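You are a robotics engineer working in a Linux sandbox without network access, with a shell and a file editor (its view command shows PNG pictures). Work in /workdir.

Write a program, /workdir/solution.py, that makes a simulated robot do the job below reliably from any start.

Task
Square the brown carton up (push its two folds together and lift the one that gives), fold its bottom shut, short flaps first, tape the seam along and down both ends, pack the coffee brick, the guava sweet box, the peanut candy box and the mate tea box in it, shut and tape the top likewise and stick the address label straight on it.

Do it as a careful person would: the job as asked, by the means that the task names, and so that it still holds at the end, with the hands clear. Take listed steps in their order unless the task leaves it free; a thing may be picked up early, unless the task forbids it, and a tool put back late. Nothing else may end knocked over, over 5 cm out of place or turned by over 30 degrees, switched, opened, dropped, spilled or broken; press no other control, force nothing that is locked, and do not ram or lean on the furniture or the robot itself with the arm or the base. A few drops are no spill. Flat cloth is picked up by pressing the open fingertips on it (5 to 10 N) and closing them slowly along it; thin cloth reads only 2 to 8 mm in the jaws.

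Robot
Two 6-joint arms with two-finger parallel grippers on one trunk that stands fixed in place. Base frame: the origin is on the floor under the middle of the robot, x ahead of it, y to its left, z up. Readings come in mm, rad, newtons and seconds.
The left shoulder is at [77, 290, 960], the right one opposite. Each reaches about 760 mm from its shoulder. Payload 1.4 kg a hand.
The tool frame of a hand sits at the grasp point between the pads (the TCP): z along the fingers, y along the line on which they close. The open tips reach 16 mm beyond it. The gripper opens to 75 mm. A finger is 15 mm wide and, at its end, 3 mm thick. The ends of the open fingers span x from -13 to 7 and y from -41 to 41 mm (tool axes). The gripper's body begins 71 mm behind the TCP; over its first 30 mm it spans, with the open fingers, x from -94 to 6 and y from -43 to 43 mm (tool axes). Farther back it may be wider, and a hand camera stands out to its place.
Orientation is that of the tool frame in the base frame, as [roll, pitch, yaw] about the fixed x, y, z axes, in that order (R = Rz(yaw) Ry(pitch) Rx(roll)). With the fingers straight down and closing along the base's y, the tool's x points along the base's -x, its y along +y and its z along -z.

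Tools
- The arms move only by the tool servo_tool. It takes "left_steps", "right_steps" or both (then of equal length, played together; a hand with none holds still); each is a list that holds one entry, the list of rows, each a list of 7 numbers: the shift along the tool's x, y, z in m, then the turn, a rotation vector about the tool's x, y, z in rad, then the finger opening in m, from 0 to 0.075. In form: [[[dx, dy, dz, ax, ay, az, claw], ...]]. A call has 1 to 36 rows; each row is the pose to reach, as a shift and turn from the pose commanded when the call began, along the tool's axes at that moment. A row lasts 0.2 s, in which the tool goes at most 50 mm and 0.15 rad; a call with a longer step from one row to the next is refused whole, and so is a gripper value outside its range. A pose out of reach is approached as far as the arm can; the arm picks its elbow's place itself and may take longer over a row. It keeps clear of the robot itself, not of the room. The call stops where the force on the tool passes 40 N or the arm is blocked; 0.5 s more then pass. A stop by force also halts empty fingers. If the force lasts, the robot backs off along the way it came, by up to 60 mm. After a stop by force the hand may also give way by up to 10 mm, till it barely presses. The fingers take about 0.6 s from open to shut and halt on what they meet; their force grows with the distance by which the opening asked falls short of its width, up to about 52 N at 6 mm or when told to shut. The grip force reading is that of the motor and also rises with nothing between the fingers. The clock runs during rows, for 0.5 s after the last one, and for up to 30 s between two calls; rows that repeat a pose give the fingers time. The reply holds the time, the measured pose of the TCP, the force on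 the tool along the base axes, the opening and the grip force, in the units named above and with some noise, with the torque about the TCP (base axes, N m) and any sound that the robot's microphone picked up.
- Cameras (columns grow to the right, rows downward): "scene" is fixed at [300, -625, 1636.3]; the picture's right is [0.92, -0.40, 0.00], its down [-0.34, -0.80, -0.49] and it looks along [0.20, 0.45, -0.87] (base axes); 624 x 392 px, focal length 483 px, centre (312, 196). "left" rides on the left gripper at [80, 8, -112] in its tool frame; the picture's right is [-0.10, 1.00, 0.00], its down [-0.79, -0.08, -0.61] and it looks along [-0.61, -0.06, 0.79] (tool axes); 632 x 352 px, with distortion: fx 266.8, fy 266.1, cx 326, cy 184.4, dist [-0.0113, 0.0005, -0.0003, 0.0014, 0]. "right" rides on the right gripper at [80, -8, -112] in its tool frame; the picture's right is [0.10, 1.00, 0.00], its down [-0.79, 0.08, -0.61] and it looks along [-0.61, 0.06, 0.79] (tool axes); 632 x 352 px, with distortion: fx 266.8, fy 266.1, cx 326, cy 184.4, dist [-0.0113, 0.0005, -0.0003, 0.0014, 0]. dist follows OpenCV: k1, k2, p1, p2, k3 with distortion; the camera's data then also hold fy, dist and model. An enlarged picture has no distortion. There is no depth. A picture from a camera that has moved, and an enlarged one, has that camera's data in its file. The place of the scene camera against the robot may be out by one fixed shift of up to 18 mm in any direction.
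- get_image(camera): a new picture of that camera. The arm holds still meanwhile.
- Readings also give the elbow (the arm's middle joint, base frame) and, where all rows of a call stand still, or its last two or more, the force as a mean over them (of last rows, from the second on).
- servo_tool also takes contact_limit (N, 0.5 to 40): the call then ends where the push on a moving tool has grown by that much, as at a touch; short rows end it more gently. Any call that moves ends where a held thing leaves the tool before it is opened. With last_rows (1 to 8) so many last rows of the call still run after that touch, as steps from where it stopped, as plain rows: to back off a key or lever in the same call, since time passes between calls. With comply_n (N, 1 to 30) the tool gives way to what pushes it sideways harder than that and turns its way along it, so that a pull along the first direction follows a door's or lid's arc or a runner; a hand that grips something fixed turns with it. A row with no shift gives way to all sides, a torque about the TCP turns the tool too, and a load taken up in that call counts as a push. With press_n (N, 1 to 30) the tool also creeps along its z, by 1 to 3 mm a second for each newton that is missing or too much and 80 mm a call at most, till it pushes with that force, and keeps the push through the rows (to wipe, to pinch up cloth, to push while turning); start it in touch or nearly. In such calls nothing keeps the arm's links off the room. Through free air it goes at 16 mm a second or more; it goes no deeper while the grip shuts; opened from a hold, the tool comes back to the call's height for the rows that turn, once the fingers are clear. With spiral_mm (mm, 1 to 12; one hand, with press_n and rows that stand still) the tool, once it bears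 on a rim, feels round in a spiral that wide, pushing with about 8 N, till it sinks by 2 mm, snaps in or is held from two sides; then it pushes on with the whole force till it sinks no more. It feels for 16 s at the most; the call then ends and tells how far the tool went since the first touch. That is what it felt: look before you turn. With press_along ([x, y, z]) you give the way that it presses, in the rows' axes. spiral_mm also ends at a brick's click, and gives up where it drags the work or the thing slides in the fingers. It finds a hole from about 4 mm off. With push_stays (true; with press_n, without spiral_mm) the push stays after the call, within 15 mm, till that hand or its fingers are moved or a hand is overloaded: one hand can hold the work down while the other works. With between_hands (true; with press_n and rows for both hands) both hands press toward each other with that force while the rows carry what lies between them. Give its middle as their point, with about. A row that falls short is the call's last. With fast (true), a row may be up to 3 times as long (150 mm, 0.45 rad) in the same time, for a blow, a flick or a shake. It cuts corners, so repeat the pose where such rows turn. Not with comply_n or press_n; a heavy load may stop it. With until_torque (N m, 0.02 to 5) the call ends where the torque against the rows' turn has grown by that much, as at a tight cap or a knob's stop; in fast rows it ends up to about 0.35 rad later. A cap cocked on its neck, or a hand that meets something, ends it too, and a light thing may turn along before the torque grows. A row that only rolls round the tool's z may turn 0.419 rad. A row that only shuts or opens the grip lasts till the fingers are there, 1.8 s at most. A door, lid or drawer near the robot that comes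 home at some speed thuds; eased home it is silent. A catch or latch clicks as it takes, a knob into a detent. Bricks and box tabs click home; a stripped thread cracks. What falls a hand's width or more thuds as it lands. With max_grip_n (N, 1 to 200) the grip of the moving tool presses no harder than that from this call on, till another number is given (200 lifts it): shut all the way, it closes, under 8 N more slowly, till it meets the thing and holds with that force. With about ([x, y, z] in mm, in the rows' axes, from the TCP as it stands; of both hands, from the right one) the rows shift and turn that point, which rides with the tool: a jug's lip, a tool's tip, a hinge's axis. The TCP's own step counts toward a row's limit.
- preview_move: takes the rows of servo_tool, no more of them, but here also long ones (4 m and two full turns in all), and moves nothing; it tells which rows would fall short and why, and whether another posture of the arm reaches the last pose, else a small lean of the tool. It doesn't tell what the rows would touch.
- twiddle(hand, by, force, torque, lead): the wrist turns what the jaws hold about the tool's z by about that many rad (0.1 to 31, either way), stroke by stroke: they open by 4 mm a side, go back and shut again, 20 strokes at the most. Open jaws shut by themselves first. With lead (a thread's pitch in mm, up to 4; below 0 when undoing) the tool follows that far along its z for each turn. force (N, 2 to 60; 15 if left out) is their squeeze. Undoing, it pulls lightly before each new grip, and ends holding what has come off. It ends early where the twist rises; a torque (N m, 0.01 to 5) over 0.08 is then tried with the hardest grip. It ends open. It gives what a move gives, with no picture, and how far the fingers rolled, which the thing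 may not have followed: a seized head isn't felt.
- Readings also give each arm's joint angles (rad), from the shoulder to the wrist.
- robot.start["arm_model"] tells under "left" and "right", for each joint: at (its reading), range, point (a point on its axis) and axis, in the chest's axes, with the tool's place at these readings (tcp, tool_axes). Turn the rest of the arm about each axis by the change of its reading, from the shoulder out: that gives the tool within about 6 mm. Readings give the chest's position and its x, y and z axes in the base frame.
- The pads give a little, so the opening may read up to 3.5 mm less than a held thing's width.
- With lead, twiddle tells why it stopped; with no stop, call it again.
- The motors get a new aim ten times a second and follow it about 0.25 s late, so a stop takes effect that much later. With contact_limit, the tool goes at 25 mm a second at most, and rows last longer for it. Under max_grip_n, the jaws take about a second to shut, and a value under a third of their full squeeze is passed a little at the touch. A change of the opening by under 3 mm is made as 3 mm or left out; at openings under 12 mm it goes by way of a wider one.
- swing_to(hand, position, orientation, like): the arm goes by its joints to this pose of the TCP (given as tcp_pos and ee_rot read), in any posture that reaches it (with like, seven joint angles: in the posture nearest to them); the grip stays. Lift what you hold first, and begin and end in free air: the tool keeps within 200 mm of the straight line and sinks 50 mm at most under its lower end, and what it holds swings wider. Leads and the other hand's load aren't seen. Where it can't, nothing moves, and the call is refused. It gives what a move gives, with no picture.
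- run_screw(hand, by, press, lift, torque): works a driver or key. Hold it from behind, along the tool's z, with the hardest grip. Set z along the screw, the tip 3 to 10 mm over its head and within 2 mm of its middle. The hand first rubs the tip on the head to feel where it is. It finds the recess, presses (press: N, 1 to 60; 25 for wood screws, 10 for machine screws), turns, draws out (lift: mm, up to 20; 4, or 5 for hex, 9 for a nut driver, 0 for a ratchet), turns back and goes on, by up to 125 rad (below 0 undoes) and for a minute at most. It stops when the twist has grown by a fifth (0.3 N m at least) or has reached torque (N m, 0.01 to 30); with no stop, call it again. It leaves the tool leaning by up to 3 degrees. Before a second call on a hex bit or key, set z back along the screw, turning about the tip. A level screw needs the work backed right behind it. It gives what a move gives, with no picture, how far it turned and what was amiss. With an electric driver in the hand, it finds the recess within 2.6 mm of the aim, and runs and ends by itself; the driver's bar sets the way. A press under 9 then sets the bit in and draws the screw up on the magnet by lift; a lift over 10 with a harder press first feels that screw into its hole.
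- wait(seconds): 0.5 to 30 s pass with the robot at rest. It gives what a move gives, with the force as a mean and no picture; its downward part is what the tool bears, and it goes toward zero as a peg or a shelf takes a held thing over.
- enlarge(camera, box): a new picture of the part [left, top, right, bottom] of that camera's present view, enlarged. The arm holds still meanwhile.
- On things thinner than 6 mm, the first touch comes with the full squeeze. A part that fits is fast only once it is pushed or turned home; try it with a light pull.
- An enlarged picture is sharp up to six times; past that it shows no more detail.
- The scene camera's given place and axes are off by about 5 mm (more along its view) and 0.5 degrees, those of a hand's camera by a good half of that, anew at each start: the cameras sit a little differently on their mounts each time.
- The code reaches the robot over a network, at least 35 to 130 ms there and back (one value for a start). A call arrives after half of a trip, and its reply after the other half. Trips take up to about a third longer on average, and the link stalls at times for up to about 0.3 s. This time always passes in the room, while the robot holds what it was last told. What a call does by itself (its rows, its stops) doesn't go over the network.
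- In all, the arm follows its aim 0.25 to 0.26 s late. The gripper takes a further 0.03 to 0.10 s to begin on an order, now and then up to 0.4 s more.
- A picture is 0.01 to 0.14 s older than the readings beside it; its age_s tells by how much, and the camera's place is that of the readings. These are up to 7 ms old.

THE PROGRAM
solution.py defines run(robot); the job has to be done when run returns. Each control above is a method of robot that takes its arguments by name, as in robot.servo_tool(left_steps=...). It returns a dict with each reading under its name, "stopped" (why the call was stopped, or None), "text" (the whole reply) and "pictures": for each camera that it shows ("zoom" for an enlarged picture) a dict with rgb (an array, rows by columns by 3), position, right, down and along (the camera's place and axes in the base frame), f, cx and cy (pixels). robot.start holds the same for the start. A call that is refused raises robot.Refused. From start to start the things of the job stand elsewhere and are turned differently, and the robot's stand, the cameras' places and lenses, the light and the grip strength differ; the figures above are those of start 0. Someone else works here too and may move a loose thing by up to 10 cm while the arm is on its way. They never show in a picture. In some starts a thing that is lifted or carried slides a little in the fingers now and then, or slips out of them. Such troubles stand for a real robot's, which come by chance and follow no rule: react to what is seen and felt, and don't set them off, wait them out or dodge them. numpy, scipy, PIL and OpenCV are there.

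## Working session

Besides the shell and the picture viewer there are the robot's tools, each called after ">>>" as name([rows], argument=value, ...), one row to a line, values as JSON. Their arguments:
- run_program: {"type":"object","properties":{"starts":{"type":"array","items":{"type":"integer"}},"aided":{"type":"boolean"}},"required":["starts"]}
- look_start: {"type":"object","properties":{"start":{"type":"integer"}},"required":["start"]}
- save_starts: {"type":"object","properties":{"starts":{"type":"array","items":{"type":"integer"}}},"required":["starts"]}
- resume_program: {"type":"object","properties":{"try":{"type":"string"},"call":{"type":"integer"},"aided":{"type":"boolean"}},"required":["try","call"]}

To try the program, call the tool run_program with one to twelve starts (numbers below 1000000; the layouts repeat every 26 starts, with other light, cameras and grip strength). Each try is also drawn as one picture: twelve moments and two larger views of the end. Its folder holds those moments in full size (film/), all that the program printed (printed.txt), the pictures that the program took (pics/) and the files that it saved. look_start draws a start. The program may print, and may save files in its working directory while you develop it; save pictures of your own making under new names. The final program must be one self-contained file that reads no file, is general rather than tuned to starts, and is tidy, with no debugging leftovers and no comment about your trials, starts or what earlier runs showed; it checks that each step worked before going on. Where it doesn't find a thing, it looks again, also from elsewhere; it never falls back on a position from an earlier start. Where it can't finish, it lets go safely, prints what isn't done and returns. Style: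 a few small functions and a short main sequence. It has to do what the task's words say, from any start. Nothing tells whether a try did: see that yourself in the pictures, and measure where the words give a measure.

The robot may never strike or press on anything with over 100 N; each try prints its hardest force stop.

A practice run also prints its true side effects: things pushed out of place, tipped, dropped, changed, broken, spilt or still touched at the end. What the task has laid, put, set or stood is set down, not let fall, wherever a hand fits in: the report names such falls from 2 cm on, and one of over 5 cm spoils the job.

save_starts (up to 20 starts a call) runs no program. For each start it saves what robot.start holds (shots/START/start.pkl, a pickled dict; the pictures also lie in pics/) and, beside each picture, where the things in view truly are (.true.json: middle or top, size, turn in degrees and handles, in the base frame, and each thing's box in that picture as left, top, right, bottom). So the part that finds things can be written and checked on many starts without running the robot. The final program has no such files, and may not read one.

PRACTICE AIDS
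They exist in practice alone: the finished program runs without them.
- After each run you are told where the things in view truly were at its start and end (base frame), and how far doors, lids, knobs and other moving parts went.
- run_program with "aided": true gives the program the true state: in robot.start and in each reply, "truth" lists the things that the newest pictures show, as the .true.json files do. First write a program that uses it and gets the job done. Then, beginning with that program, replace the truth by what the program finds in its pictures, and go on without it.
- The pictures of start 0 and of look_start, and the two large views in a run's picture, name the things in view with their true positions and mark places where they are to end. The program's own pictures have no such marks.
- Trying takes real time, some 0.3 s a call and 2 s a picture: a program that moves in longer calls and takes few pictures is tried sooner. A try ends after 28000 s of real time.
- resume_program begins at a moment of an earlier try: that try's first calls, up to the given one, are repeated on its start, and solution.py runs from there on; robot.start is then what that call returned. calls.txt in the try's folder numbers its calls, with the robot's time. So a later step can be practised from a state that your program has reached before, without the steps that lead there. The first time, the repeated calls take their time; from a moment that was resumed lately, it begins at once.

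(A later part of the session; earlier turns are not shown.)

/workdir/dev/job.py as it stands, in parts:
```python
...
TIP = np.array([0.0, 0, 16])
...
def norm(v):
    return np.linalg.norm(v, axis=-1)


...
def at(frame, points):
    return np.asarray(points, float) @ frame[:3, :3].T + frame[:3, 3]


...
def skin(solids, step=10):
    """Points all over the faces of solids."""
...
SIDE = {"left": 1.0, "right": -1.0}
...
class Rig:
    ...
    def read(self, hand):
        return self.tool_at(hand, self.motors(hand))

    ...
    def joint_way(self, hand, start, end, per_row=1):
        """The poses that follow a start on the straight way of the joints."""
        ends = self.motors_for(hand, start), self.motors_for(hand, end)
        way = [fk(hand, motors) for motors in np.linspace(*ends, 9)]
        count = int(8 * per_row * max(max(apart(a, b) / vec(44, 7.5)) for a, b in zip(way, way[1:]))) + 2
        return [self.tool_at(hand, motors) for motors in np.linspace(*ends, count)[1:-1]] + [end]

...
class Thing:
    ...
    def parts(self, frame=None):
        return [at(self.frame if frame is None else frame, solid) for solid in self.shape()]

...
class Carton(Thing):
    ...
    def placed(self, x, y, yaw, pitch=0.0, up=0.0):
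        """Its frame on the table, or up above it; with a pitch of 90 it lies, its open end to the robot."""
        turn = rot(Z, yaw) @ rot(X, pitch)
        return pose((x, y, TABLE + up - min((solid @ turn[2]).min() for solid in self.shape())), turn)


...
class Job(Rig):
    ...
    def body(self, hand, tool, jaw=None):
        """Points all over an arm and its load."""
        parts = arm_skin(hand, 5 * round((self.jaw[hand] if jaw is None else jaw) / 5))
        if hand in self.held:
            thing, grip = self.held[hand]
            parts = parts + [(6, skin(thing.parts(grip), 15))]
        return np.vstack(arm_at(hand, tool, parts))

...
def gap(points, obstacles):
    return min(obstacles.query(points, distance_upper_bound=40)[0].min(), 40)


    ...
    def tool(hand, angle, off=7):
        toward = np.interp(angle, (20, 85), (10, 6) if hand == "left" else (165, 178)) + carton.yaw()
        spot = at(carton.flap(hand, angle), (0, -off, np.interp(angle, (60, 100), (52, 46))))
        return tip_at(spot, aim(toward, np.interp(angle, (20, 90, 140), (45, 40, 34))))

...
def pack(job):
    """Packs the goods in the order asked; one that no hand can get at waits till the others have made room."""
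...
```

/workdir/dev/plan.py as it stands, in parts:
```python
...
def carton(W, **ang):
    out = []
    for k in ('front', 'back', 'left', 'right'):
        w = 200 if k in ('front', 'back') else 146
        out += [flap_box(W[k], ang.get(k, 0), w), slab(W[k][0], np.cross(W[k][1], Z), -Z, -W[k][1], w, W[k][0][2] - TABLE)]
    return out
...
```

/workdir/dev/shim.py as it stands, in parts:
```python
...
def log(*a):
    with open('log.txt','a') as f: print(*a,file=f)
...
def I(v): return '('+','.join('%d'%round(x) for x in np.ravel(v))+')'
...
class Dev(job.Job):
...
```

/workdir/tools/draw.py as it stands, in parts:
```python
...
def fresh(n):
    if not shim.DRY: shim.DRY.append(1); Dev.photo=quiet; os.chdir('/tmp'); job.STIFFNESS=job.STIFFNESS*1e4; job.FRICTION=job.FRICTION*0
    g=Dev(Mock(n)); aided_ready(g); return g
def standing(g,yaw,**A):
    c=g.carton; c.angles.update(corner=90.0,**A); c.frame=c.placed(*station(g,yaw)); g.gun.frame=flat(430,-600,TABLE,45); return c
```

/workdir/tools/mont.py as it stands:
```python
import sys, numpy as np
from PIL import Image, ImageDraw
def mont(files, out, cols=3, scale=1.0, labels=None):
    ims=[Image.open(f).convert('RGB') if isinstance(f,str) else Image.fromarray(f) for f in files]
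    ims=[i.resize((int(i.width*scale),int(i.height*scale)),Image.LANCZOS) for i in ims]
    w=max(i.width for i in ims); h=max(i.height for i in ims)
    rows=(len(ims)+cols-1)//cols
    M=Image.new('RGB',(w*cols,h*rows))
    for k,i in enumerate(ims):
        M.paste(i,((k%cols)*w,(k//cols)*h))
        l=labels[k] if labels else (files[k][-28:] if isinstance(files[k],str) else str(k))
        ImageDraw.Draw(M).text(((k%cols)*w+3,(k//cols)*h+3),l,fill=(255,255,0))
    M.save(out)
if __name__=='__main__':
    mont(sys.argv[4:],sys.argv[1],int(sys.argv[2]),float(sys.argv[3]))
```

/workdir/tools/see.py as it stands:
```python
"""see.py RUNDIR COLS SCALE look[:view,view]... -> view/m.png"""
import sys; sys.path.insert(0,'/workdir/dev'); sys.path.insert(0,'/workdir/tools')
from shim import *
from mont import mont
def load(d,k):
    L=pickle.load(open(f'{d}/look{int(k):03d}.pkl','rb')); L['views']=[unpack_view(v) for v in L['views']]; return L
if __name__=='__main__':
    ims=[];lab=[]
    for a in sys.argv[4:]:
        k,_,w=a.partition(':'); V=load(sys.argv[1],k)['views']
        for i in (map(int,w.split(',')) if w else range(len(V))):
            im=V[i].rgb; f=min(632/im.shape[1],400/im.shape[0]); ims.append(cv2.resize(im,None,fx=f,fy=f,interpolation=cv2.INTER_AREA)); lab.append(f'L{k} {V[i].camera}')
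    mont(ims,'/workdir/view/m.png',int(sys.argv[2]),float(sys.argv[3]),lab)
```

```bash
cd /workdir && python3 tools/see.py runs/102_start68 3 0.65 35:2 36:0,1 37:0,1 38:1; python3 - <<'E'
import sys; sys.path.insert(0,'/workdir/dev')
from shim import *
for k in (35,36,37,38):
    L=pickle.load(open(f'/workdir/runs/102_start68/look{k:03d}.pkl','rb')); T=L['truth']; print(k,{n:(T[n]['centre'],T[n].get('yaw')) for n in ('brown carton','left wall','coffee brick') if n in T})
E
```

```text
35 {'brown carton': ([481.0, -211.0, 792.0], -89.0), 'left wall': ([402.0, -111.0, 792.0], None), 'coffee brick': ([383.0, 108.0, 764.0], -88.0)}
36 {'brown carton': ([481.0, -211.0, 792.0], -89.0), 'left wall': ([402.0, -111.0, 792.0], None), 'coffee brick': ([383.0, 108.0, 764.0], -88.0)}
37 {'brown carton': ([451.0, -408.0, 792.0], -99.0), 'left wall': ([390.0, -296.0, 792.0], None), 'coffee brick': ([445.0, -256.0, 760.0], -88.0)}
38 {'brown carton': ([451.0, -407.0, 792.0], -99.0), 'left wall': ([390.0, -296.0, 792.0], None), 'coffee brick': ([445.0, -256.0, 760.0], -88.0)}
```

View /workdir/view/m.png

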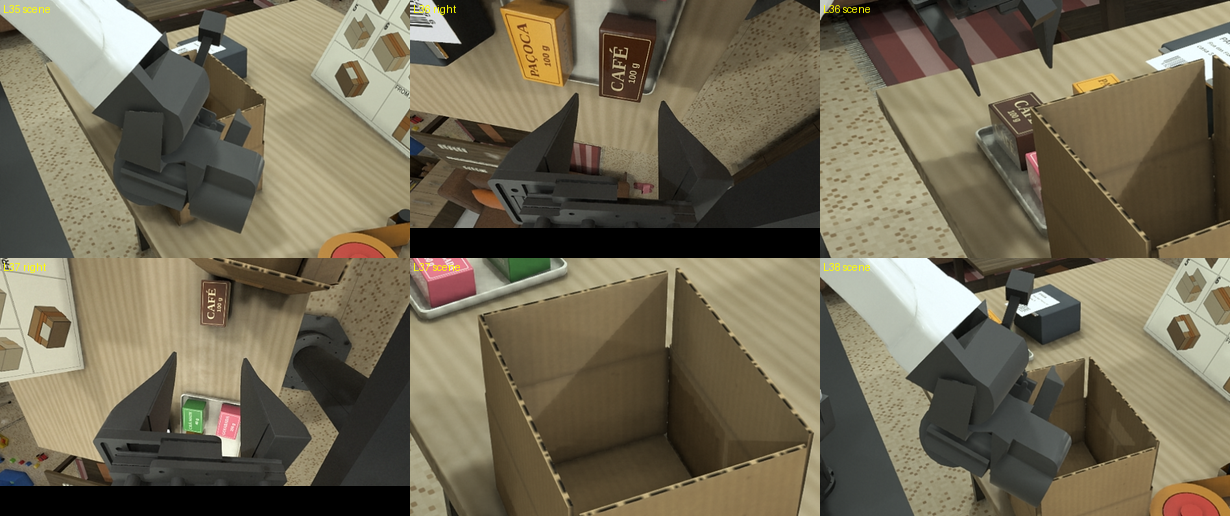

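```bash
cd /workdir && cat > /tmp/c.py <<'E'
import sys; sys.path.insert(0,'/workdir/tools')
from draw import *
import job as J
osw=Dev.swing
def sw(s,hand,tool,*a,**k):
    if hand=='right' and hand in s.held:
        th,gr=s.held[hand]; C=cKDTree(skin(s.carton.parts(),6)); W=s.joint_way(hand,s.goal[hand],tool,2)
        print('  ',th.name[:3],I(at(tool,TIP)),'tilt %.0f'%np.degrees(np.arccos(-tool[2,2])),'boxlow',round(th.parts(tool@gr)[0][...,2].min()),'gap box',round(min(gap(skin(th.parts(w@gr)),C) for w in W)),'all',round(min(gap(s.body(hand,w),C) for w in W)),'end',round(gap(s.body(hand,tool),C)))
    return osw(s,hand,tool,*a,**k)
Dev.swing=sw
for n,x in ((16,403),(16,425),(0,440)):
    g=fresh(n); c=standing(g,-88); c.other_end=90; c.frame=c.placed(x,-217,-89); J.station=lambda j,y:(x,-217,-89); print(n,x); pack(g)
E
python3 /tmp/c.py; python3 - <<'E'
import sys; sys.path.insert(0,'/workdir/dev')
from shim import *
import glob
for f in sorted(glob.glob('/workdir/runs/102_*/ck_0.pkl'))+sorted(glob.glob('/workdir/runs/099_*/ck_0.pkl')):
    d=pickle.load(open(f,'rb')); print(f[14:26],*[I(10*np.degrees(d['zero'][h]))+I(d['base'][h]) for h in SIDE])
E
cat src/e_calibrate.py
```

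```text
16 403
   cof (380,117,1007) tilt 31 boxlow 965 gap box 40 all 40 end 40
   cof (418,-225,967) tilt 17 boxlow 931 gap box 25 all 25 end 37
   gua (384,24,1002) tilt 17 boxlow 966 gap box 40 all 40 end 40
   gua (419,-209,963) tilt 17 boxlow 937 gap box 28 all 28 end 40
   pea (380,36,1010) tilt 19 boxlow 970 gap box 40 all 40 end 40
   pea (393,-225,966) tilt 11 boxlow 940 gap box 38 all 38 end 40
   mat (416,0,1012) tilt 21 boxlow 968 gap box 40 all 40 end 40
   mat (393,-209,968) tilt 13 boxlow 940 gap box 40 all 40 end 40
16 425
   cof (380,117,1007) tilt 31 boxlow 965 gap box 40 all 40 end 40
   cof (440,-225,967) tilt 17 boxlow 931 gap box 24 all 24 end 37
   gua (384,24,1002) tilt 17 boxlow 966 gap box 40 all 40 end 40
   gua (441,-209,963) tilt 17 boxlow 937 gap box 25 all 25 end 40
   pea (380,36,1010) tilt 19 boxlow 970 gap box 40 all 40 end 40
   pea (415,-225,966) tilt 11 boxlow 940 gap box 37 all 37 end 40
   mat (416,0,1012) tilt 21 boxlow 968 gap box 40 all 40 end 40
   mat (415,-209,968) tilt 13 boxlow 940 gap box 40 all 40 end 40
0 440
   cof (380,-40,1007) tilt 16 boxlow 963 gap box 40 all 29 end 40
   cof (455,-225,1039) tilt 22 boxlow 1007 gap box 39 all 39 end 40
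   cof (455,-225,969) tilt 17 boxlow 941 gap box 40 all 40 end 40
   gua (380,-40,1001) tilt 16 boxlow 962 gap box 40 all 29 end 40
   gua (456,-209,963) tilt 17 boxlow 941 gap box 30 all 30 end 40
   pea (391,70,1006) tilt 25 boxlow 966 gap box 40 all 40 end 40
   pea (430,-225,965) tilt 12 boxlow 936 gap box 31 all 31 end 40
   mat (360,-36,1006) tilt 21 boxlow 961 gap box 24 all 24 end 40
   mat (430,-209,1042) tilt 19 boxlow 1010 gap box 35 all 35 end 40
   mat (430,-209,972) tilt 13 boxlow 942 gap box 40 all 40 end 40
102_start57/ (-1,6,-5,1,-9,-4)(0,3,3) (2,4,2,-5,18,-29)(-1,5,5)
102_start60/ (-1,4,1,5,-13,12)(5,2,4) (1,4,-1,-18,13,34)(-8,-1,5)
102_start62/ (3,3,0,0,17,-28)(-1,-4,3) (-3,1,4,11,-9,-28)(7,1,2)
102_start66/ (-4,5,4,40,-5,9)(19,-4,2) (-4,8,0,-1,-21,-30)(2,-5,6)
102_start68/ (-6,0,5,79,-12,8)(36,-3,-6) (-5,3,-1,-7,-6,22)(-4,-5,4)
102_start70/ (-1,5,0,-4,1,-2)(-3,0,4) (0,4,-1,17,-9,-17)(8,0,2)
102_start74/ (1,5,2,39,-8,-5)(18,3,2) (2,3,7,49,7,-22)(24,4,-1)
099_start36/ (2,1,1,0,17,-28)(0,-5,3) (-2,1,4,11,-9,-29)(8,1,2)
099_start43/ (1,1,-1,0,9,55)(-1,1,1) (3,7,-4,-5,0,73)(-3,-7,4)
099_start44/ (0,5,0,-6,1,-1)(-2,2,5) (-2,3,-1,18,-9,-18)(8,1,1)
099_start45/ (-1,8,-1,18,-18,-16)(10,2,4) (3,5,-1,-17,13,-47)(-8,3,5)
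099_start46/ (8,2,1,1,22,-13)(2,-3,4) (5,4,1,-7,19,43)(-2,-2,5)
099_start47/ (1,3,0,-4,12,-24)(-3,-3,3) (7,-1,4,24,17,5)(13,1,1)
099_start50/ (2,0,3,29,5,-9)(13,-3,0) (3,1,-2,-7,7,-2)(-2,-2,2)
099_start51/ (-4,2,-3,16,-17,7)(5,4,0) (-2,2,-4,15,1,-41)(5,5,-1)
# ---------------------------------------------------------------- calibration

# Where the left hand takes its pictures (x, y, z, heading, tilt, roll); the right one mirrors it.
SURVEY = [(310, 380, 930, -10, 0, 0), (310, 380, 900, -25, 60, 0), (470, 380, 900, -25, 60, 45),
          (310, 380, 1110, 0, 40, 90), (390, 180, 900, 25, 60, 45), (390, 80, 900, -25, 60, 45),
          (310, 80, 1110, 0, 40, 90), (350, 60, 960, 0, 5, 0), (310, -20, 1110, 0, 40, -45),
          (470, -120, 1110, -25, 60, -90), (390, -20, 1040, -25, 20, -90), (310, 280, 970, -75, 60, -90),
          (390, 380, 970, -75, 20, -90), (310, 280, 900, -75, 60, 0)]
# The usual errors of an arm's joint zeros, of its camera's place and turn, and of its TCP in the middle of its range.
ARM_SPREAD = vec(0.5, 0.6, 0.5, 3.5, 1.5, 5, 3, 3, 4, 0.3, 0.3, 0.3, 2.5, 3.5, 1.5)
SCENE_SPREAD = vec(8, 8, 10, 0.6, 0.6, 0.6)
VIEW_SPREAD = vec(0.6, 0.6, 0.6, 0.15, 0.15, 0.15)


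def parked(hand):
    return tip_at((200, 490 * SIDE[hand], 930), aim(50 * SIDE[hand]))


def survey(rig, aside=0):
    """Pictures of the table from many postures of both hands, and from the scene camera."""
    for hand in SIDE:
        rig.swing(hand, parked(hand))
    views = [rig.photo("scene")]
    height, width = views[0].free.shape
    views += [rig.photo("scene", [x, y, x + width // 2, y + height // 2])
              for x in (0, width // 2) for y in (0, height // 2)]
    for hand, s in SIDE.items():
        for x, y, z, toward, tilt, roll in SURVEY:
            rig.swing(hand, pose((x, s * (y + aside), z), aim(s * toward, tilt, s * roll)), hold=3)
            views.append(rig.photo(hand))
        rig.swing(hand, parked(hand))
    return views


def features(view):
    sift = cv2.SIFT_create(1500, contrastThreshold=0.02, enable_precise_upscale=True)
    spots, looks = sift.detectAndCompute(cv2.cvtColor(view.rgb, cv2.COLOR_RGB2GRAY), view.free)
    if looks is None:
        return np.zeros((0, 3)), np.zeros((0, 128), np.float32)
    return view.rays([spot.pt for spot in spots]), np.sqrt(looks / looks.sum(1, keepdims=True))


def matches(first, second, frames, slack):
    """Pairs of features that look alike, and whose rays miss each other by less than slack (rad)."""
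    (rays, looks), (other_rays, other_looks) = first, second
    base = frames[1][:3, 3] - frames[0][:3, 3]
    if min(len(rays), len(other_rays)) < 12 or norm(base) < 20 or frames[0][:3, 2] @ frames[1][:3, 2] < 0.2:
        return np.zeros((2, 0), int)
    miss = np.abs(unit(np.cross(base, rays @ frames[0][:3, :3].T)) @ frames[1][:3, :3] @ other_rays.T)
    alike = np.where(miss < 5 * slack, looks @ other_looks.T, 0)
    mine, theirs = np.arange(len(rays)), alike.argmax(1)
    next_best, best = 2 - 2 * np.partition(alike, -2, axis=1)[:, -2:].T
    good = (best < np.minimum(0.64 * next_best, 0.3)) & (alike.argmax(0)[theirs] == mine) & (miss[mine, theirs] < slack)
    pairs = np.array([mine[good], theirs[good]])
    if slack < 0.05:
        return pairs
    if pairs.shape[1] >= 12:
        a, b = rays[pairs[0]], other_rays[pairs[1]]
        agree = cv2.findEssentialMat(a[:, :2] / a[:, 2:], b[:, :2] / b[:, 2:], np.eye(3), cv2.USAC_MAGSAC, 0.999, 0.004)[1]
        if agree is not None and agree.sum() >= 12:
            return pairs[:, agree.ravel() > 0]
    return pairs[:, :0]


def sightings(found, frames, slack):
    """For each sighting of a point that three pictures or more show: the picture, the point and the ray."""
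    counts = [len(rays) for rays, _ in found]
    first = np.cumsum([0] + counts)
    pairs = np.hstack([matches(found[a], found[b], frames[[a, b]], slack) + first[[a, b], None]
                       for a in range(len(found)) for b in range(a)])
    point = connected_components(coo_matrix((np.ones(pairs.shape[1]), pairs), (first[-1], first[-1])), False)[1]
    picture = np.repeat(np.arange(len(found)), counts)
    pictures = np.bincount(np.unique([point, picture], axis=1)[0])
    good = ((pictures >= 3) & (pictures >= 0.9 * np.bincount(point)))[point]
    return picture[good], np.unique(point[good], return_inverse=True)[1], np.vstack([rays for rays, _ in found])[good]


def summed(index, values, count):
    total = np.zeros((count, *values.shape[1:]))
    np.add.at(total, index, values)
    return total


def bundle(frames, seen, scale):
    """The normal equations for small shifts and turns of all cameras, with the points eliminated; and the points."""
    picture, point, rays = seen
    count, points = len(frames), point.max() + 1
    eyes, rays = frames[picture, :3, 3], np.einsum("nij,nj->ni", frames[picture, :3, :3], rays)
    across = np.eye(3) - rays[:, :, None] * rays[:, None]
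    trust, far = np.ones(len(rays)), np.full(len(rays), 500.0)
    for _ in range(5):
        pull = (across + 1e-7 * np.eye(3)) * (trust / far ** 2)[:, None, None]
        places = np.linalg.solve(summed(point, pull, points), summed(point, pull @ (eyes + far[:, None] * rays)[..., None], points))
        way = places[point, :, 0] - eyes
        far, error = np.maximum(norm(way), 50), unit(way) - rays
        trust = 1 / (1 + (norm(error) / scale) ** 2) / 0.002 ** 2
    way = unit(way)
    by_point = (np.eye(3) - way[:, :, None] * way[:, None]) / far[:, None, None]
    by_camera = np.concatenate([-by_point, np.radians(np.cross(np.eye(3), way[:, None]))], axis=2)
    on_point, on_camera = (part.transpose(0, 2, 1) * trust[:, None, None] for part in (by_point, by_camera))
    cover = np.linalg.inv(summed(point, on_point @ by_point, points) + 1e-9 * np.eye(3))
    mixed = summed(point * count + picture, on_camera @ by_point, points * count).reshape(points, 6 * count, 3)
    taken = (mixed @ cover).transpose(1, 0, 2).reshape(6 * count, -1)
    matrix = block_diag(*summed(picture, on_camera @ by_camera, count)) - taken @ mixed.transpose(0, 2, 1).reshape(-1, 6 * count)
    gradient = summed(picture, on_camera @ error[..., None], count).ravel()
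    gradient -= taken @ summed(point, on_point @ error[..., None], points).ravel()
    sure = (np.bincount(point, norm(error) > 0.004) == 0) & (np.trace(cover, axis1=1, axis2=2) < 50)
    return matrix, gradient, places[sure, :, 0]


def calibrate(rig, views):
    """Finds the joints' zero errors and the cameras' true places from the points that the pictures share; gives these."""
    def frames_for(values):
        for hand, part in zip(SIDE, values[:30].reshape(2, 15)):
            rig.zero[hand], rig.mount[hand] = np.radians(part[:6]), pose(part[6:9], spun(np.radians(part[9:12])))
            middle = pose((400, 200 * SIDE[hand], 850), DOWN)
            rig.base[hand] += middle[:3, 3] + part[12:] - rig.tool_at(hand, ik(hand, middle))[:3, 3]
        rig.mount["scene"] = pose(values[30:33], spun(np.radians(values[33:36])))
        frames = np.array([rig.camera_pose(view) for view in views])
        frames[:, :3, 3] += values[36:].reshape(-1, 6)[:, :3]
        frames[:, :3, :3] = Rotation.from_rotvec(values[36:].reshape(-1, 6)[:, 3:], degrees=True).as_matrix() @ frames[:, :3, :3]
        return frames

    spread = np.concatenate([ARM_SPREAD, ARM_SPREAD, SCENE_SPREAD,
                             *(VIEW_SPREAD * (1 if view.camera in SIDE else 0.01) for view in views)])
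    values, found = np.zeros(len(spread)), [features(view) for view in views]
    for slack, scales in ((0.2, (0.1, 0.05, 0.03, 0.02, 0.01, 0.005, 0.003)), (0.006, (0.005, 0.003, 0.002, 0.002, 0.002))):
        frames = frames_for(values)
        seen = sightings(found, frames, slack)
        if len(seen[0]) < 200:
            raise Trouble("the pictures have too little in common to calibrate the arms")
        nudged = [frames_for(values + 0.1 * step) for step in np.eye(len(values))[:36]]
        slopes = [np.concatenate([(*(b - a)[:3, 3], *np.degrees(rotvec(b @ inv(a)))) for a, b in zip(frames, other)])
                  for other in nudged]
        slopes = np.hstack([np.transpose(slopes) / 0.1, np.eye(6 * len(views))])
        for scale in scales:
            matrix, gradient, points = bundle(frames_for(values), seen, scale)
            values -= np.linalg.solve(slopes.T @ matrix @ slopes + np.diag(spread ** -2), slopes.T @ gradient + values / spread ** 2)
    for view, frame in zip(views, frames_for(values)):
        view.frame = frame
    for hand in SIDE:
        rig.goal[hand] = rig.tool_at(hand, rig.aimed[hand])
    return points
```

```bash
cd /workdir && cat > tools/cale.py <<'E'
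import sys; sys.path.insert(0,'/workdir/dev')
from shim import *
import glob
R=[]
for f in glob.glob('/workdir/runs/*/ck_0.pkl'):
    d=os.path.dirname(f); run,st=os.path.basename(d).split('_start')
    if int(run)<int(sys.argv[1]): continue
    E=np.array([[int(x) for x in m.split(',')] for m in re.findall(r'\] L\d+ .* e\(([-\d,]+)\).* q[2-9]',open(d+'/log.txt').read())])
    if len(E)<12: continue
    c=pickle.load(open(f,'rb')); r=np.sort(norm(E[:,:2]))
    R.append((int(st)%26,run,st,*[I(10*np.degrees(c['zero'][h][3:])) for h in SIDE],'mean',I(np.median(E,0)[:2]),'p50 %.0f p90 %.0f'%(np.median(r),r[int(.9*len(r))])))
for r in sorted(R): print(*r)
E
python3 tools/cale.py 84
```

```text
0 090 26 (16,13,-22) (-47,-7,21) mean (-1,-3) p50 3 p90 8
1 087 27 (-33,-1,-26) (-3,27,2) mean (-4,3) p50 5 p90 7
2 087 28 (16,-6,25) (-16,-1,-32) mean (-1,-1) p50 2 p90 4
3 088 29 (-36,1,-5) (34,-30,-10) mean (-2,5) p50 5 p90 7
4 087 30 (4,-12,21) (-18,18,29) mean (-1,0) p50 2 p90 4
5 089 31 (1,-8,2) (-5,18,-25) mean (-2,0) p50 3 p90 5
5 102 57 (1,-9,-4) (-5,18,-29) mean (-2,0) p50 2 p90 4
6 089 32 (-7,19,-5) (-44,17,-26) mean (-3,-3) p50 4 p90 6
7 089 33 (-12,-9,50) (-15,6,-7) mean (0,0) p50 2 p90 11
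7 090 33 (-11,-8,50) (-14,6,-7) mean (-1,1) p50 2 p90 4
8 087 34 (7,-13,10) (-17,13,32) mean (-3,-2) p50 4 p90 6
8 088 34 (7,-13,10) (-17,13,32) mean (-2,-2) p50 3 p90 5
8 089 34 (7,-13,10) (-18,13,33) mean (-3,-2) p50 3 p90 5
8 102 60 (5,-13,12) (-18,13,34) mean (-2,-2) p50 4 p90 6
9 090 35 (4,-2,-10) (27,0,6) mean (-1,1) p50 2 p90 4
10 090 36 (0,17,-27) (10,-9,-29) mean (0,0) p50 2 p90 5
10 099 36 (0,17,-28) (11,-9,-29) mean (-1,0) p50 2 p90 4
10 102 62 (0,17,-28) (11,-9,-28) mean (-1,0) p50 2 p90 3
11 090 37 (25,12,-21) (-19,-4,1) mean (-2,-2) p50 3 p90 6
12 090 38 (-47,14,23) (-24,-6,31) mean (1,1) p50 2 p90 4
13 090 39 (-26,-2,22) (-44,11,18) mean (0,-2) p50 3 p90 4
14 087 40 (41,-5,6) (-1,-21,-29) mean (0,-2) p50 2 p90 4
14 088 40 (40,-5,7) (-2,-21,-29) mean (-1,-2) p50 3 p90 5
14 102 66 (40,-5,9) (-1,-21,-30) mean (-1,-2) p50 3 p90 6
15 090 41 (0,23,20) (-11,7,10) mean (-3,-1) p50 3 p90 5
16 088 42 (78,-12,6) (-6,-7,24) mean (-2,-5) p50 5 p90 7
16 089 42 (78,-12,6) (-7,-7,24) mean (-1,-5) p50 5 p90 6
16 102 68 (79,-12,8) (-7,-6,22) mean (-2,-5) p50 5 p90 8
17 099 43 (0,9,55) (-5,0,73) mean (-1,0) p50 2 p90 4
18 099 44 (-6,1,-1) (18,-9,-18) mean (-2,2) p50 3 p90 5
18 102 70 (-4,1,-2) (17,-9,-17) mean (-1,1) p50 2 p90 5
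19 099 45 (18,-18,-16) (-17,13,-47) mean (-3,-2) p50 4 p90 5
20 099 46 (1,22,-13) (-7,19,43) mean (-2,-2) p50 3 p90 5
21 099 47 (-4,12,-24) (24,17,5) mean (-1,2) p50 2 p90 4
22 087 48 (38,-9,-6) (49,7,-20) mean (-1,1) p50 5 p90 10
22 088 48 (37,-9,-6) (49,7,-21) mean (0,1) p50 3 p90 6
22 102 74 (39,-8,-5) (49,7,-22) mean (-1,2) p50 3 p90 9
23 089 49 (8,22,2) (8,10,-4) mean (0,1) p50 2 p90 6
24 099 50 (29,5,-9) (-7,7,-2) mean (0,-2) p50 3 p90 4
25 099 51 (16,-17,7) (15,1,-41) mean (-1,1) p50 2 p90 4
```

```bash
cd /workdir && cat tools/one.py; cat src/g_find.py
```

```text
"""one.py case... : overlays (green found, magenta true)"""
from vis import *
import shim,job as J
ims=[];lab=[]
for n in sys.argv[1:]:
    n,_,w=n.partition('/'); L=case(n); t=L['prior']; p=tell(t); ok=shim.real_fit(t,L['views'],L['others']); print(n,ok,tell(t),'| true',L['real'] and tell(L['real']),'| was',p,'q%.2f'%shim.Q[-1][1])
    for i,v in enumerate(L['views']):
        if not w or str(i) in w: ims.append(overlay(v,[t]+([L['real']] if L['real'] and not os.environ.get('NT') else []),crop=15)); lab.append(n)
show(ims,3,lab)
# ---------------------------------------------------------------- finding things

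BINS = 12  # directions of edges
COARSE, MEDIUM, FINE = 14, 7, 3  # by how many mm an edge may lie off at the stages of a search
SURE, LIKELY, AS_EXPECTED = 0.3, 0.18, 0.06  # qualities of a fit, and what it adds that a thing is in its place
GRID = np.insert(np.moveaxis(np.mgrid[230:760:5.0, -800:400:5.0], 0, -1), 2, TABLE, axis=2)  # all that is in reach
TONES = np.array([[1 / 3, 1 / 3, 1 / 3], [1, -1, 0], [0, 1, -1]], np.float32)
PAINTS = {  # by how much lighter, redder and yellower than the table they are
    "card": lambda light, red, yellow: (red + yellow > 11) & (yellow > 5),
    "brown": lambda light, red, yellow: (abs(red - yellow - 32 - light / 9) < 26) & (red > 1 - light / 8) & (yellow > -20) & (light < 15),
    "pink": lambda light, red, yellow: (red > 6) & (yellow < -19),
    "yellow": lambda light, red, yellow: (red > 8) & (yellow > 22),
    "green": lambda light, red, yellow: red < -24,
    "red": lambda light, red, yellow: (red > 14) & (red - yellow > 25),
    "steel": lambda light, red, yellow: (red + yellow < -8) & (red > -19) & (light > -65),
    "black": lambda light, red, yellow: (red + yellow < -20) & (red > -22) & (light < 10),
    "mirror": lambda light, red, yellow: red + yellow < 8,
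    "white": lambda light, red, yellow: (red + yellow < -24) & (light > 22)}


def tones(rgb, floor=6):
    return 100 * np.log(rgb + np.float32(floor)) @ TONES.T


def blurred(image, sigma):
    return cv2.GaussianBlur(np.float32(image), (0, 0), sigma)


def edge_maps(rgb):
    """For each direction, how clearly (0 to 1) an edge runs through each pixel."""
    image = blurred(tones(rgb, 25) * np.float32([1, 2.5, 2.5]), 0.8)
    across, down = (cv2.Sobel(image, -1, *order, scale=1 / 8) for order in ((1, 0), (0, 1)))
    (v, u), powers = np.mgrid[-5:6, -5:6], []
    for angle in np.arange(BINS) * np.pi / BINS:
        c, s = float(np.cos(angle)), float(np.sin(angle))
        line = np.exp(-((u * c + v * s) / 4.5) ** 4 - ((v * c - u * s) / 0.7) ** 2)
        powers.append(cv2.transform(cv2.filter2D(c * down - s * across, -1, line / line.sum()) ** 2, np.ones((1, 3))))
    strongest = cv2.dilate(np.max(powers, 0), np.ones((3, 3))) + 0.01
    return [power / (power + 6) * (power / strongest) ** 2 for power in powers]


class Mesh:
    """Points on the edges and faces of some solids, as weights of their corners."""

    def __init__(self, solids, step):
        self.step, corners = step, np.vstack([np.vstack(solid) for solid in solids])
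        weights, edges, quads, self.faces, self.firsts, first = np.eye(len(corners)), [], [], [], [], 0
        for number, solid in enumerate(solids):
            low, high = first + np.arange(2 * len(solid[0])).reshape(2, -1)
            first = high[-1] + 1
            sides = [(low[i - 1], low[i], high[i - 1], high[i]) for i in range(len(low))]
            edges += [pair for a, b, c, d in sides for pair in ((a, b), (c, d), (a, c))[:3 if len(low) == 4 else 2]]
            self.firsts.append(len(self.faces))
            for face in [[side] for side in sides] + [[(ring[i], ring[i + 1], ring[-1 - i], ring[-2 - i])
                                                       for i in range(len(low) // 2 - 1)] for ring in (low[::-1], high)]:
                quads += [(quad, len(self.faces), number) for quad in face]
                self.faces.append(face[0][:3])

        def shares(a, b, pitch):
            count = int(norm(corners[a] - corners[b]) / pitch + 0.7)
            return (np.arange(count) + 0.5) / max(count, 1)

        self.rim, self.along = np.swapaxes([(weights[[a, b]].T @ (1 - s, s), weights[b] - weights[a])
                                            for a, b in edges for s in shares(a, b, step)], 0, 1)
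        self.spots, self.face, self.solid = map(np.array, zip(*[
            (weights[[a, b, c, d]].T @ np.outer((1 - t, t), (1 - s, s)).ravel(), face, number)
            for (a, b, c, d), face, number in quads for s in shares(a, b, 1.5 * step) for t in shares(b, d, 1.5 * step)]))

    def planes(self, corners):
        a, b, c = corners[np.transpose(self.faces)]
        normals = unit(np.cross(b - a, c - a))
        return normals, (normals * a).sum(1)

    def unhidden(self, points, planes, eye):
        normals, offsets = planes
        start, end = (np.float32(place @ normals.T - offsets + 0.4) for place in (eye, points))
        share = start / (start - end + 1e-4)
        enters = np.maximum.reduceat(np.where(start > 0, np.where(end > 0, 2, share), 0), self.firsts, axis=1)
        leaves = np.minimum.reduceat(np.where((start <= 0) & (end > 0), share, 1), self.firsts, axis=1)
        return (enters >= leaves).all(1)


class Sight:
    """What a picture tells for or against a thing's edges and paints at each pixel."""

    def __init__(self, view, thing, others):
        self.eye, heights = view.frame[:3, 3], thing.corners()[:, 2]
        self.distance = norm(thing.middle() - self.eye)
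        view = deepcopy(view)
        view.hide([part for other in others for part in other.parts()], 1, max(heights.min() + 6, heights.max() - 10))
        zoom = min(1, 1.1 * self.distance / view.lens[0, 0])
        rgb, free = (cv2.resize(image, None, fx=zoom, fy=zoom, interpolation=cv2.INTER_AREA) for image in (view.rgb, view.free))
        self.free = np.pad(np.float32(free[2:-2, 2:-2]), 2)
        self.camera = np.array([[zoom, 0, zoom / 2], [0, zoom, zoom / 2], [0, 0, 1]]) @ view.lens @ inv(view.frame)[:3]
        colours = cv2.split(np.float32(tones(blurred(rgb, 1.2)) - view.table_tone))
        against = np.where(PAINTS["steel"](*colours), -0.1, -0.4)  # any paint may look like steel where it glares
        paints = [blurred(np.where(PAINTS[paint](*colours), 0.6, against), 1.5) * self.free for paint in thing.paints]
        edges, self.maps, self.per_mm = edge_maps(rgb), {}, zoom * view.lens[0, 0] / self.distance
        for scale in (COARSE, MEDIUM, FINE):
            pixels = scale * self.per_mm
            wide = [blurred(cv2.dilate(edge * self.free, np.ones((int(pixels + 1) | 1,) * 2)), pixels / 3.5) for edge in edges]
            usual = [np.maximum(cv2.blur(edge, (int(3 * pixels + 15) | 1,) * 2), 0.22) for edge in wide]
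            self.maps[scale] = np.stack([*((np.array(wide) - usual) * self.free), *paints])

    def pixels(self, points, moves):
        seen = np.float32(self.camera @ moves) @ np.float32(np.insert(points, 3, 1, axis=1).T)
        return np.moveaxis(seen[:, :2] / np.maximum(seen[:, 2:], 1e-3), 1, 0)

    def tally(self, mesh, corners, planes, scale, moves):
        """The evidence for each move of a thing, and how much of the thing is in view before the moves."""
        rim, along, spots = mesh.rim @ corners, unit(mesh.along @ corners), mesh.spots @ corners
        facing = (planes[0][mesh.face] * unit(self.eye - spots)).sum(1)
        edges, faces = mesh.unhidden(rim, planes, self.eye), facing > 0.1
        faces[faces] = mesh.unhidden(spots[faces], planes, self.eye)
        rim, along = rim[edges], along[edges]
        here, on = (np.complex64((1, 1j) @ self.pixels(rim + by * along, STAY)[:, 0]) for by in (0, mesh.step))
        layers = np.r_[np.round(np.angle(on - here) * BINS / np.pi).astype(int) % BINS,
                       np.minimum(BINS + mesh.solid[faces], len(self.maps[scale]) - 1)]
        weights = np.r_[norm(np.cross(along, unit(self.eye - rim))) / crowding(here, on - here + 0.01, FINE * self.per_mm), facing[faces]]
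        weights *= min(2, (400 / self.distance) ** 0.5)
        u, v = self.pixels(np.vstack([rim, spots[faces]]), np.vstack([moves, STAY]))
        u, v = np.clip(u, 0, self.free.shape[1] - 1).astype(int), np.clip(v, 0, self.free.shape[0] - 1).astype(int)
        return self.maps[scale][layers, v[:-1], u[:-1]] @ weights, self.free[v[-1], u[-1]] @ weights


def crowding(places, steps, width):
    """How many bits of edge, given as complex pixels, lie on top of each one."""
    offs = (places[:, None] - places) / steps
    shared = np.maximum(1 - np.abs(offs.real), 0) * np.maximum(1 - np.abs(offs.imag * np.abs(steps) / (1.5 * width)), 0)
    return (shared * (np.abs(np.sin(np.angle(steps)[:, None] - np.angle(steps))) < 0.35)).sum(1)


class Search:
    """Moves and bends copies of a thing till they fit some pictures."""

    def __init__(self, thing, views, others):
        self.radius = norm(thing.corners() - thing.middle()).max()
        self.mesh = Mesh(thing.shape(), 14 if isinstance(thing, Carton) else 5)
        self.sights = [Sight(view, thing, others) for view in views]

    def tally(self, thing, scale, moves):
        corners = thing.corners()
        planes = self.mesh.planes(corners)
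        return list(zip(*(sight.tally(self.mesh, corners, planes, scale, moves) for sight in self.sights)))

    def shifted(self, thing, scale, reach, turns, step, count=1):
        """The best few places on a grid round a thing, as (score, thing)."""
        line, origin = np.arange(-reach, reach + 0.01, step), pose(thing.frame[:3, 3])
        moves = np.repeat([origin @ flat(0, 0, 0, turn) @ inv(origin) for turn in turns], len(line) ** 2, 0)
        shifts = np.tile(list(product(line, line)), (len(turns), 1))
        moves[:, :2, 3] += shifts
        scores, found = sum(self.tally(thing, scale, moves)[0]) - 0.02 * norm(shifts), []
        for _ in range(count):
            k = scores.argmax()
            found.append((scores[k], thing.like(moves[k] @ thing.frame)))
            scores[norm(shifts - shifts[k]) < 2.5 * step] = -np.inf
        return found

    def nudged(self, thing, scale, step):
        return self.shifted(thing, scale, 2 * step, np.arange(-2, 3) * np.degrees(1.3 * step / self.radius), step)[0]

    def bent(self, thing, expected, scale, span, step):
        for name, (least, most) in thing.ranges().items():
            angles = np.unique(np.clip(thing.angles[name] + np.arange(-span, span + 1, step), least, most))
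            choices = [thing.like(thing.frame, **{name: angle}) for angle in angles]
            scored = [self.shifted(choice, scale, scale if name == "corner" else 0, [0], scale / 2)[0] for choice in choices]
            thing = max(scored, key=lambda pair: pair[0] - min(abs(pair[1].angles[name] - expected.angles[name]), 20) / 5)[1]
        return thing

    def found(self, expected, turns):
        """The best fit in a wide circle round where a thing is expected, as (score, thing)."""
        rough = [pair for turn in turns for pair in self.shifted(expected.turned(turn), COARSE, 120, (-10, 0, 10), 10, 3)]
        rough = [expected] + [thing for _, thing in sorted(rough, key=first_of)[-4:]]
        thing = max((self.nudged(self.nudged(thing, COARSE, 6)[1], MEDIUM, 3) for thing in rough), key=first_of)[1]
        thing = self.nudged(self.bent(thing, expected, MEDIUM, 120, 6), MEDIUM, 3)[1]
        thing = self.nudged(self.bent(thing, expected, MEDIUM, 120, 6), FINE, 2)[1]
        return self.nudged(self.bent(thing, thing, FINE, 4, 2), FINE, 0.7)

    def quality(self, thing):
        """The evidence per bit in view; each picture may be a little off."""
        scores, in_view = self.tally(thing, FINE, np.array([pose(shift) for shift in product((-4, -2, 0, 2, 4), repeat=3)]))
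        return np.max(scores, 1).sum() / (sum(in_view) + 30)


def first_of(pair):
    return pair[0]


def best_fit(expected, views, others):
    """Looks for a thing in some pictures: as it should lie, or else as it may. Gives the quality and a fitted copy."""
    search = Search(expected, views, others)
    fits = [search.found(expected, (0,) if expected.seen else expected.turns())]
    if expected.upset or search.quality(fits[0][1]) < SURE:
        fits += [search.found(stance, stance.turns()) for stance in expected.stances()]
    found = max(fits, key=first_of)[1]
    return search.quality(found), found


def adopt(thing, quality, found):
    if quality > LIKELY:
        vars(thing).update(vars(found), seen=found, angles=dict(found.angles))
    return quality > LIKELY


def fit(thing, views, others):
    """Tells whether some pictures show a thing, and takes its place from them."""
    quality, found = best_fit(thing.like(thing.frame), views, others)
    return adopt(thing, quality + AS_EXPECTED * near_to(found.frame, thing.frame, 20, 10), found)


def colours_at(view, points):
    """Which of some points a picture shows, and their tones against the table's."""
    u, v = np.moveaxis(np.clip(view.pixels(points), -9, 9999).astype(np.float32), -1, 0)
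    shown, rgb = (cv2.remap(image, u, v, cv2.INTER_NEAREST) for image in (view.free, cv2.blur(view.rgb, (3, 3))))
    return shown > 0, np.float32(tones(rgb) - view.table_tone)


def likely_spots(thing, views, others):
    """The places on the table where a thing's colours show most, at its height."""
    corners = thing.like(thing.at_first).corners()
    width, points = np.ptp(corners, axis=0)[:2].min(), GRID + (corners[:, 2].max() - TABLE) * Z
    shown, colours = map(np.array, zip(*(colours_at(view, points) for view in views)))
    shares = [(PAINTS[paint](*np.moveaxis(colours, -1, 0)) & shown).sum(0) / (shown.sum(0) + 2) for paint in thing.paints[:2]]
    votes = np.prod([blurred(share, width / 20) for share in shares], 0)
    for other in others:
        distance = norm((points - other.middle())[..., :2])
        votes[distance < 0.6 * np.ptp(other.corners(), axis=0)[:2].min()] = 0
        if thing.name in GOODS and other.name in GOODS:
            votes /= 1 + (distance / 200) ** 4  # they share the tray
    for _ in range(3):
        spot = points.reshape(-1, 3)[votes.argmax()]
        votes[norm(points - spot) < width] = 0
        yield spot


def discover(thing, spots, views, others):
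    """Looks for a thing at some places, in the pictures that show them best."""
    def fit_at(spot):
        around = spot + 40 * np.array(list(product((-1, 0, 1), (-1, 0, 1), [0])))[None]
        ways = [view.frame[:3, 3] - spot for view in views]
        worth = [colours_at(view, around)[0].mean() ** 3 * way[2] / max(norm(way), 300) ** 1.5 for view, way in zip(views, ways)]
        return best_fit(thing.like(pose(spot, thing.frame if thing.seen else thing.at_first)), [views[k] for k in np.argsort(worth)[-6:]], others)

    adopt(thing, *best(map(fit_at, spots), first_of, SURE))


def find_things(job, views):
    """Looks for the things that have not been found yet. Tells whether all of them are known now."""
    for camera, tone in job.table_tone.items():
        looks = [colours_at(view, GRID[20:-15, 20:-30]) for view in views if view.camera == camera]
        tone += np.median(np.vstack([colours[shown] for shown, colours in looks]), 0)
    for thing in (thing for thing in job.things.values() if not thing.seen):
        known = [other for other in job.things.values() if other.seen]
        loads = [other.middle() for other in known if other.name in CARRIES.get(thing.name, ())]
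        discover(thing, [np.mean(loads, 0)] if loads else likely_spots(thing, views, known), views, known)
    return all(thing.seen for thing in job.things.values())


def clutter(job, points):
    """Those of the points that belong to other things on the table, which the arms have to keep clear of."""
    points = points[(np.abs(points - (600, -200, TABLE + 225)) < (300, 750, 200)).all(1)]
    points = points[job.obstacles().query(points)[0] > 30]
    return points[cKDTree(points).query_ball_point(points, 45, return_length=True) > 4]
```

```bash
cd /workdir/tools && grep -n "def case" -A10 vis.py; python3 one.py 102_start68:52 102_start74:21 102_start74:30 2>&1 | tail -5
```

```text
40:def case(name):
41-    r,s,k=name.split(':'); d=f'/workdir/runs/{int(r):03d}_start{s}'; L=load(d,k)
42-    for v in L['views']:
43-        if not hasattr(v,'table_tone'): v.table_tone=refs(d)[v.camera]
44-    L['prior']=remake(L['thing'])
45-    if L['thing'].name=='carton': L['prior'].solids=L['thing'].solids or ([STRIP] if L['thing'].solids is None and 'tape' in L['where'] and len(L['views'])==3 and L['thing'].angles['far']>85 else [])
46-    L['prior'].seen=remake(getattr(L['thing'],'seen',None) or L['thing']); L['real']=L['true'] and remake(L['thing'],L['true']); L['others']=[remake(o) for o in L['others']]; return L
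47-def errors(t,r):
48-    per=180 if t.name in GOODS or t.name in('tray','label') else 90 if t.name=='feeder' else 360
49-    return norm((t.frame-r.frame)[:2,3]),abs(wrap(t.yaw()-r.yaw(),per)),max([abs(t.angles[k]-r.angles[k]) for k in t.angles] or [0])
                              ~~~~^^^
  File "/workdir/tools/vis.py", line 41, in case
    r,s,k=name.split(':'); d=f'/workdir/runs/{int(r):03d}_start{s}'; L=load(d,k)
    ^^^^^
ValueError: not enough values to unpack (expected 3, got 2)
```

```bash
cd /workdir/tools && python3 one.py 102:68:52 102:74:21 102:74:30 2>&1 | tail -5
```

```text
102:68:52 True mate (489,14,744) y-86 t0 | true mate (472,13,744) y-87 t0 | was mate (469,4,744) y-88 t0 q0.43
102:74:21 True coffee (427,-49,744) y12 t0 | true coffee (412,-51,744) y12 t0 | was coffee (424,-48,744) y12 t0 q0.17
102:74:30 True peanut (413,36,744) y10 t0 | true peanut (397,34,744) y9 t0 | was peanut (411,37,744) y10 t0 q0.32
```

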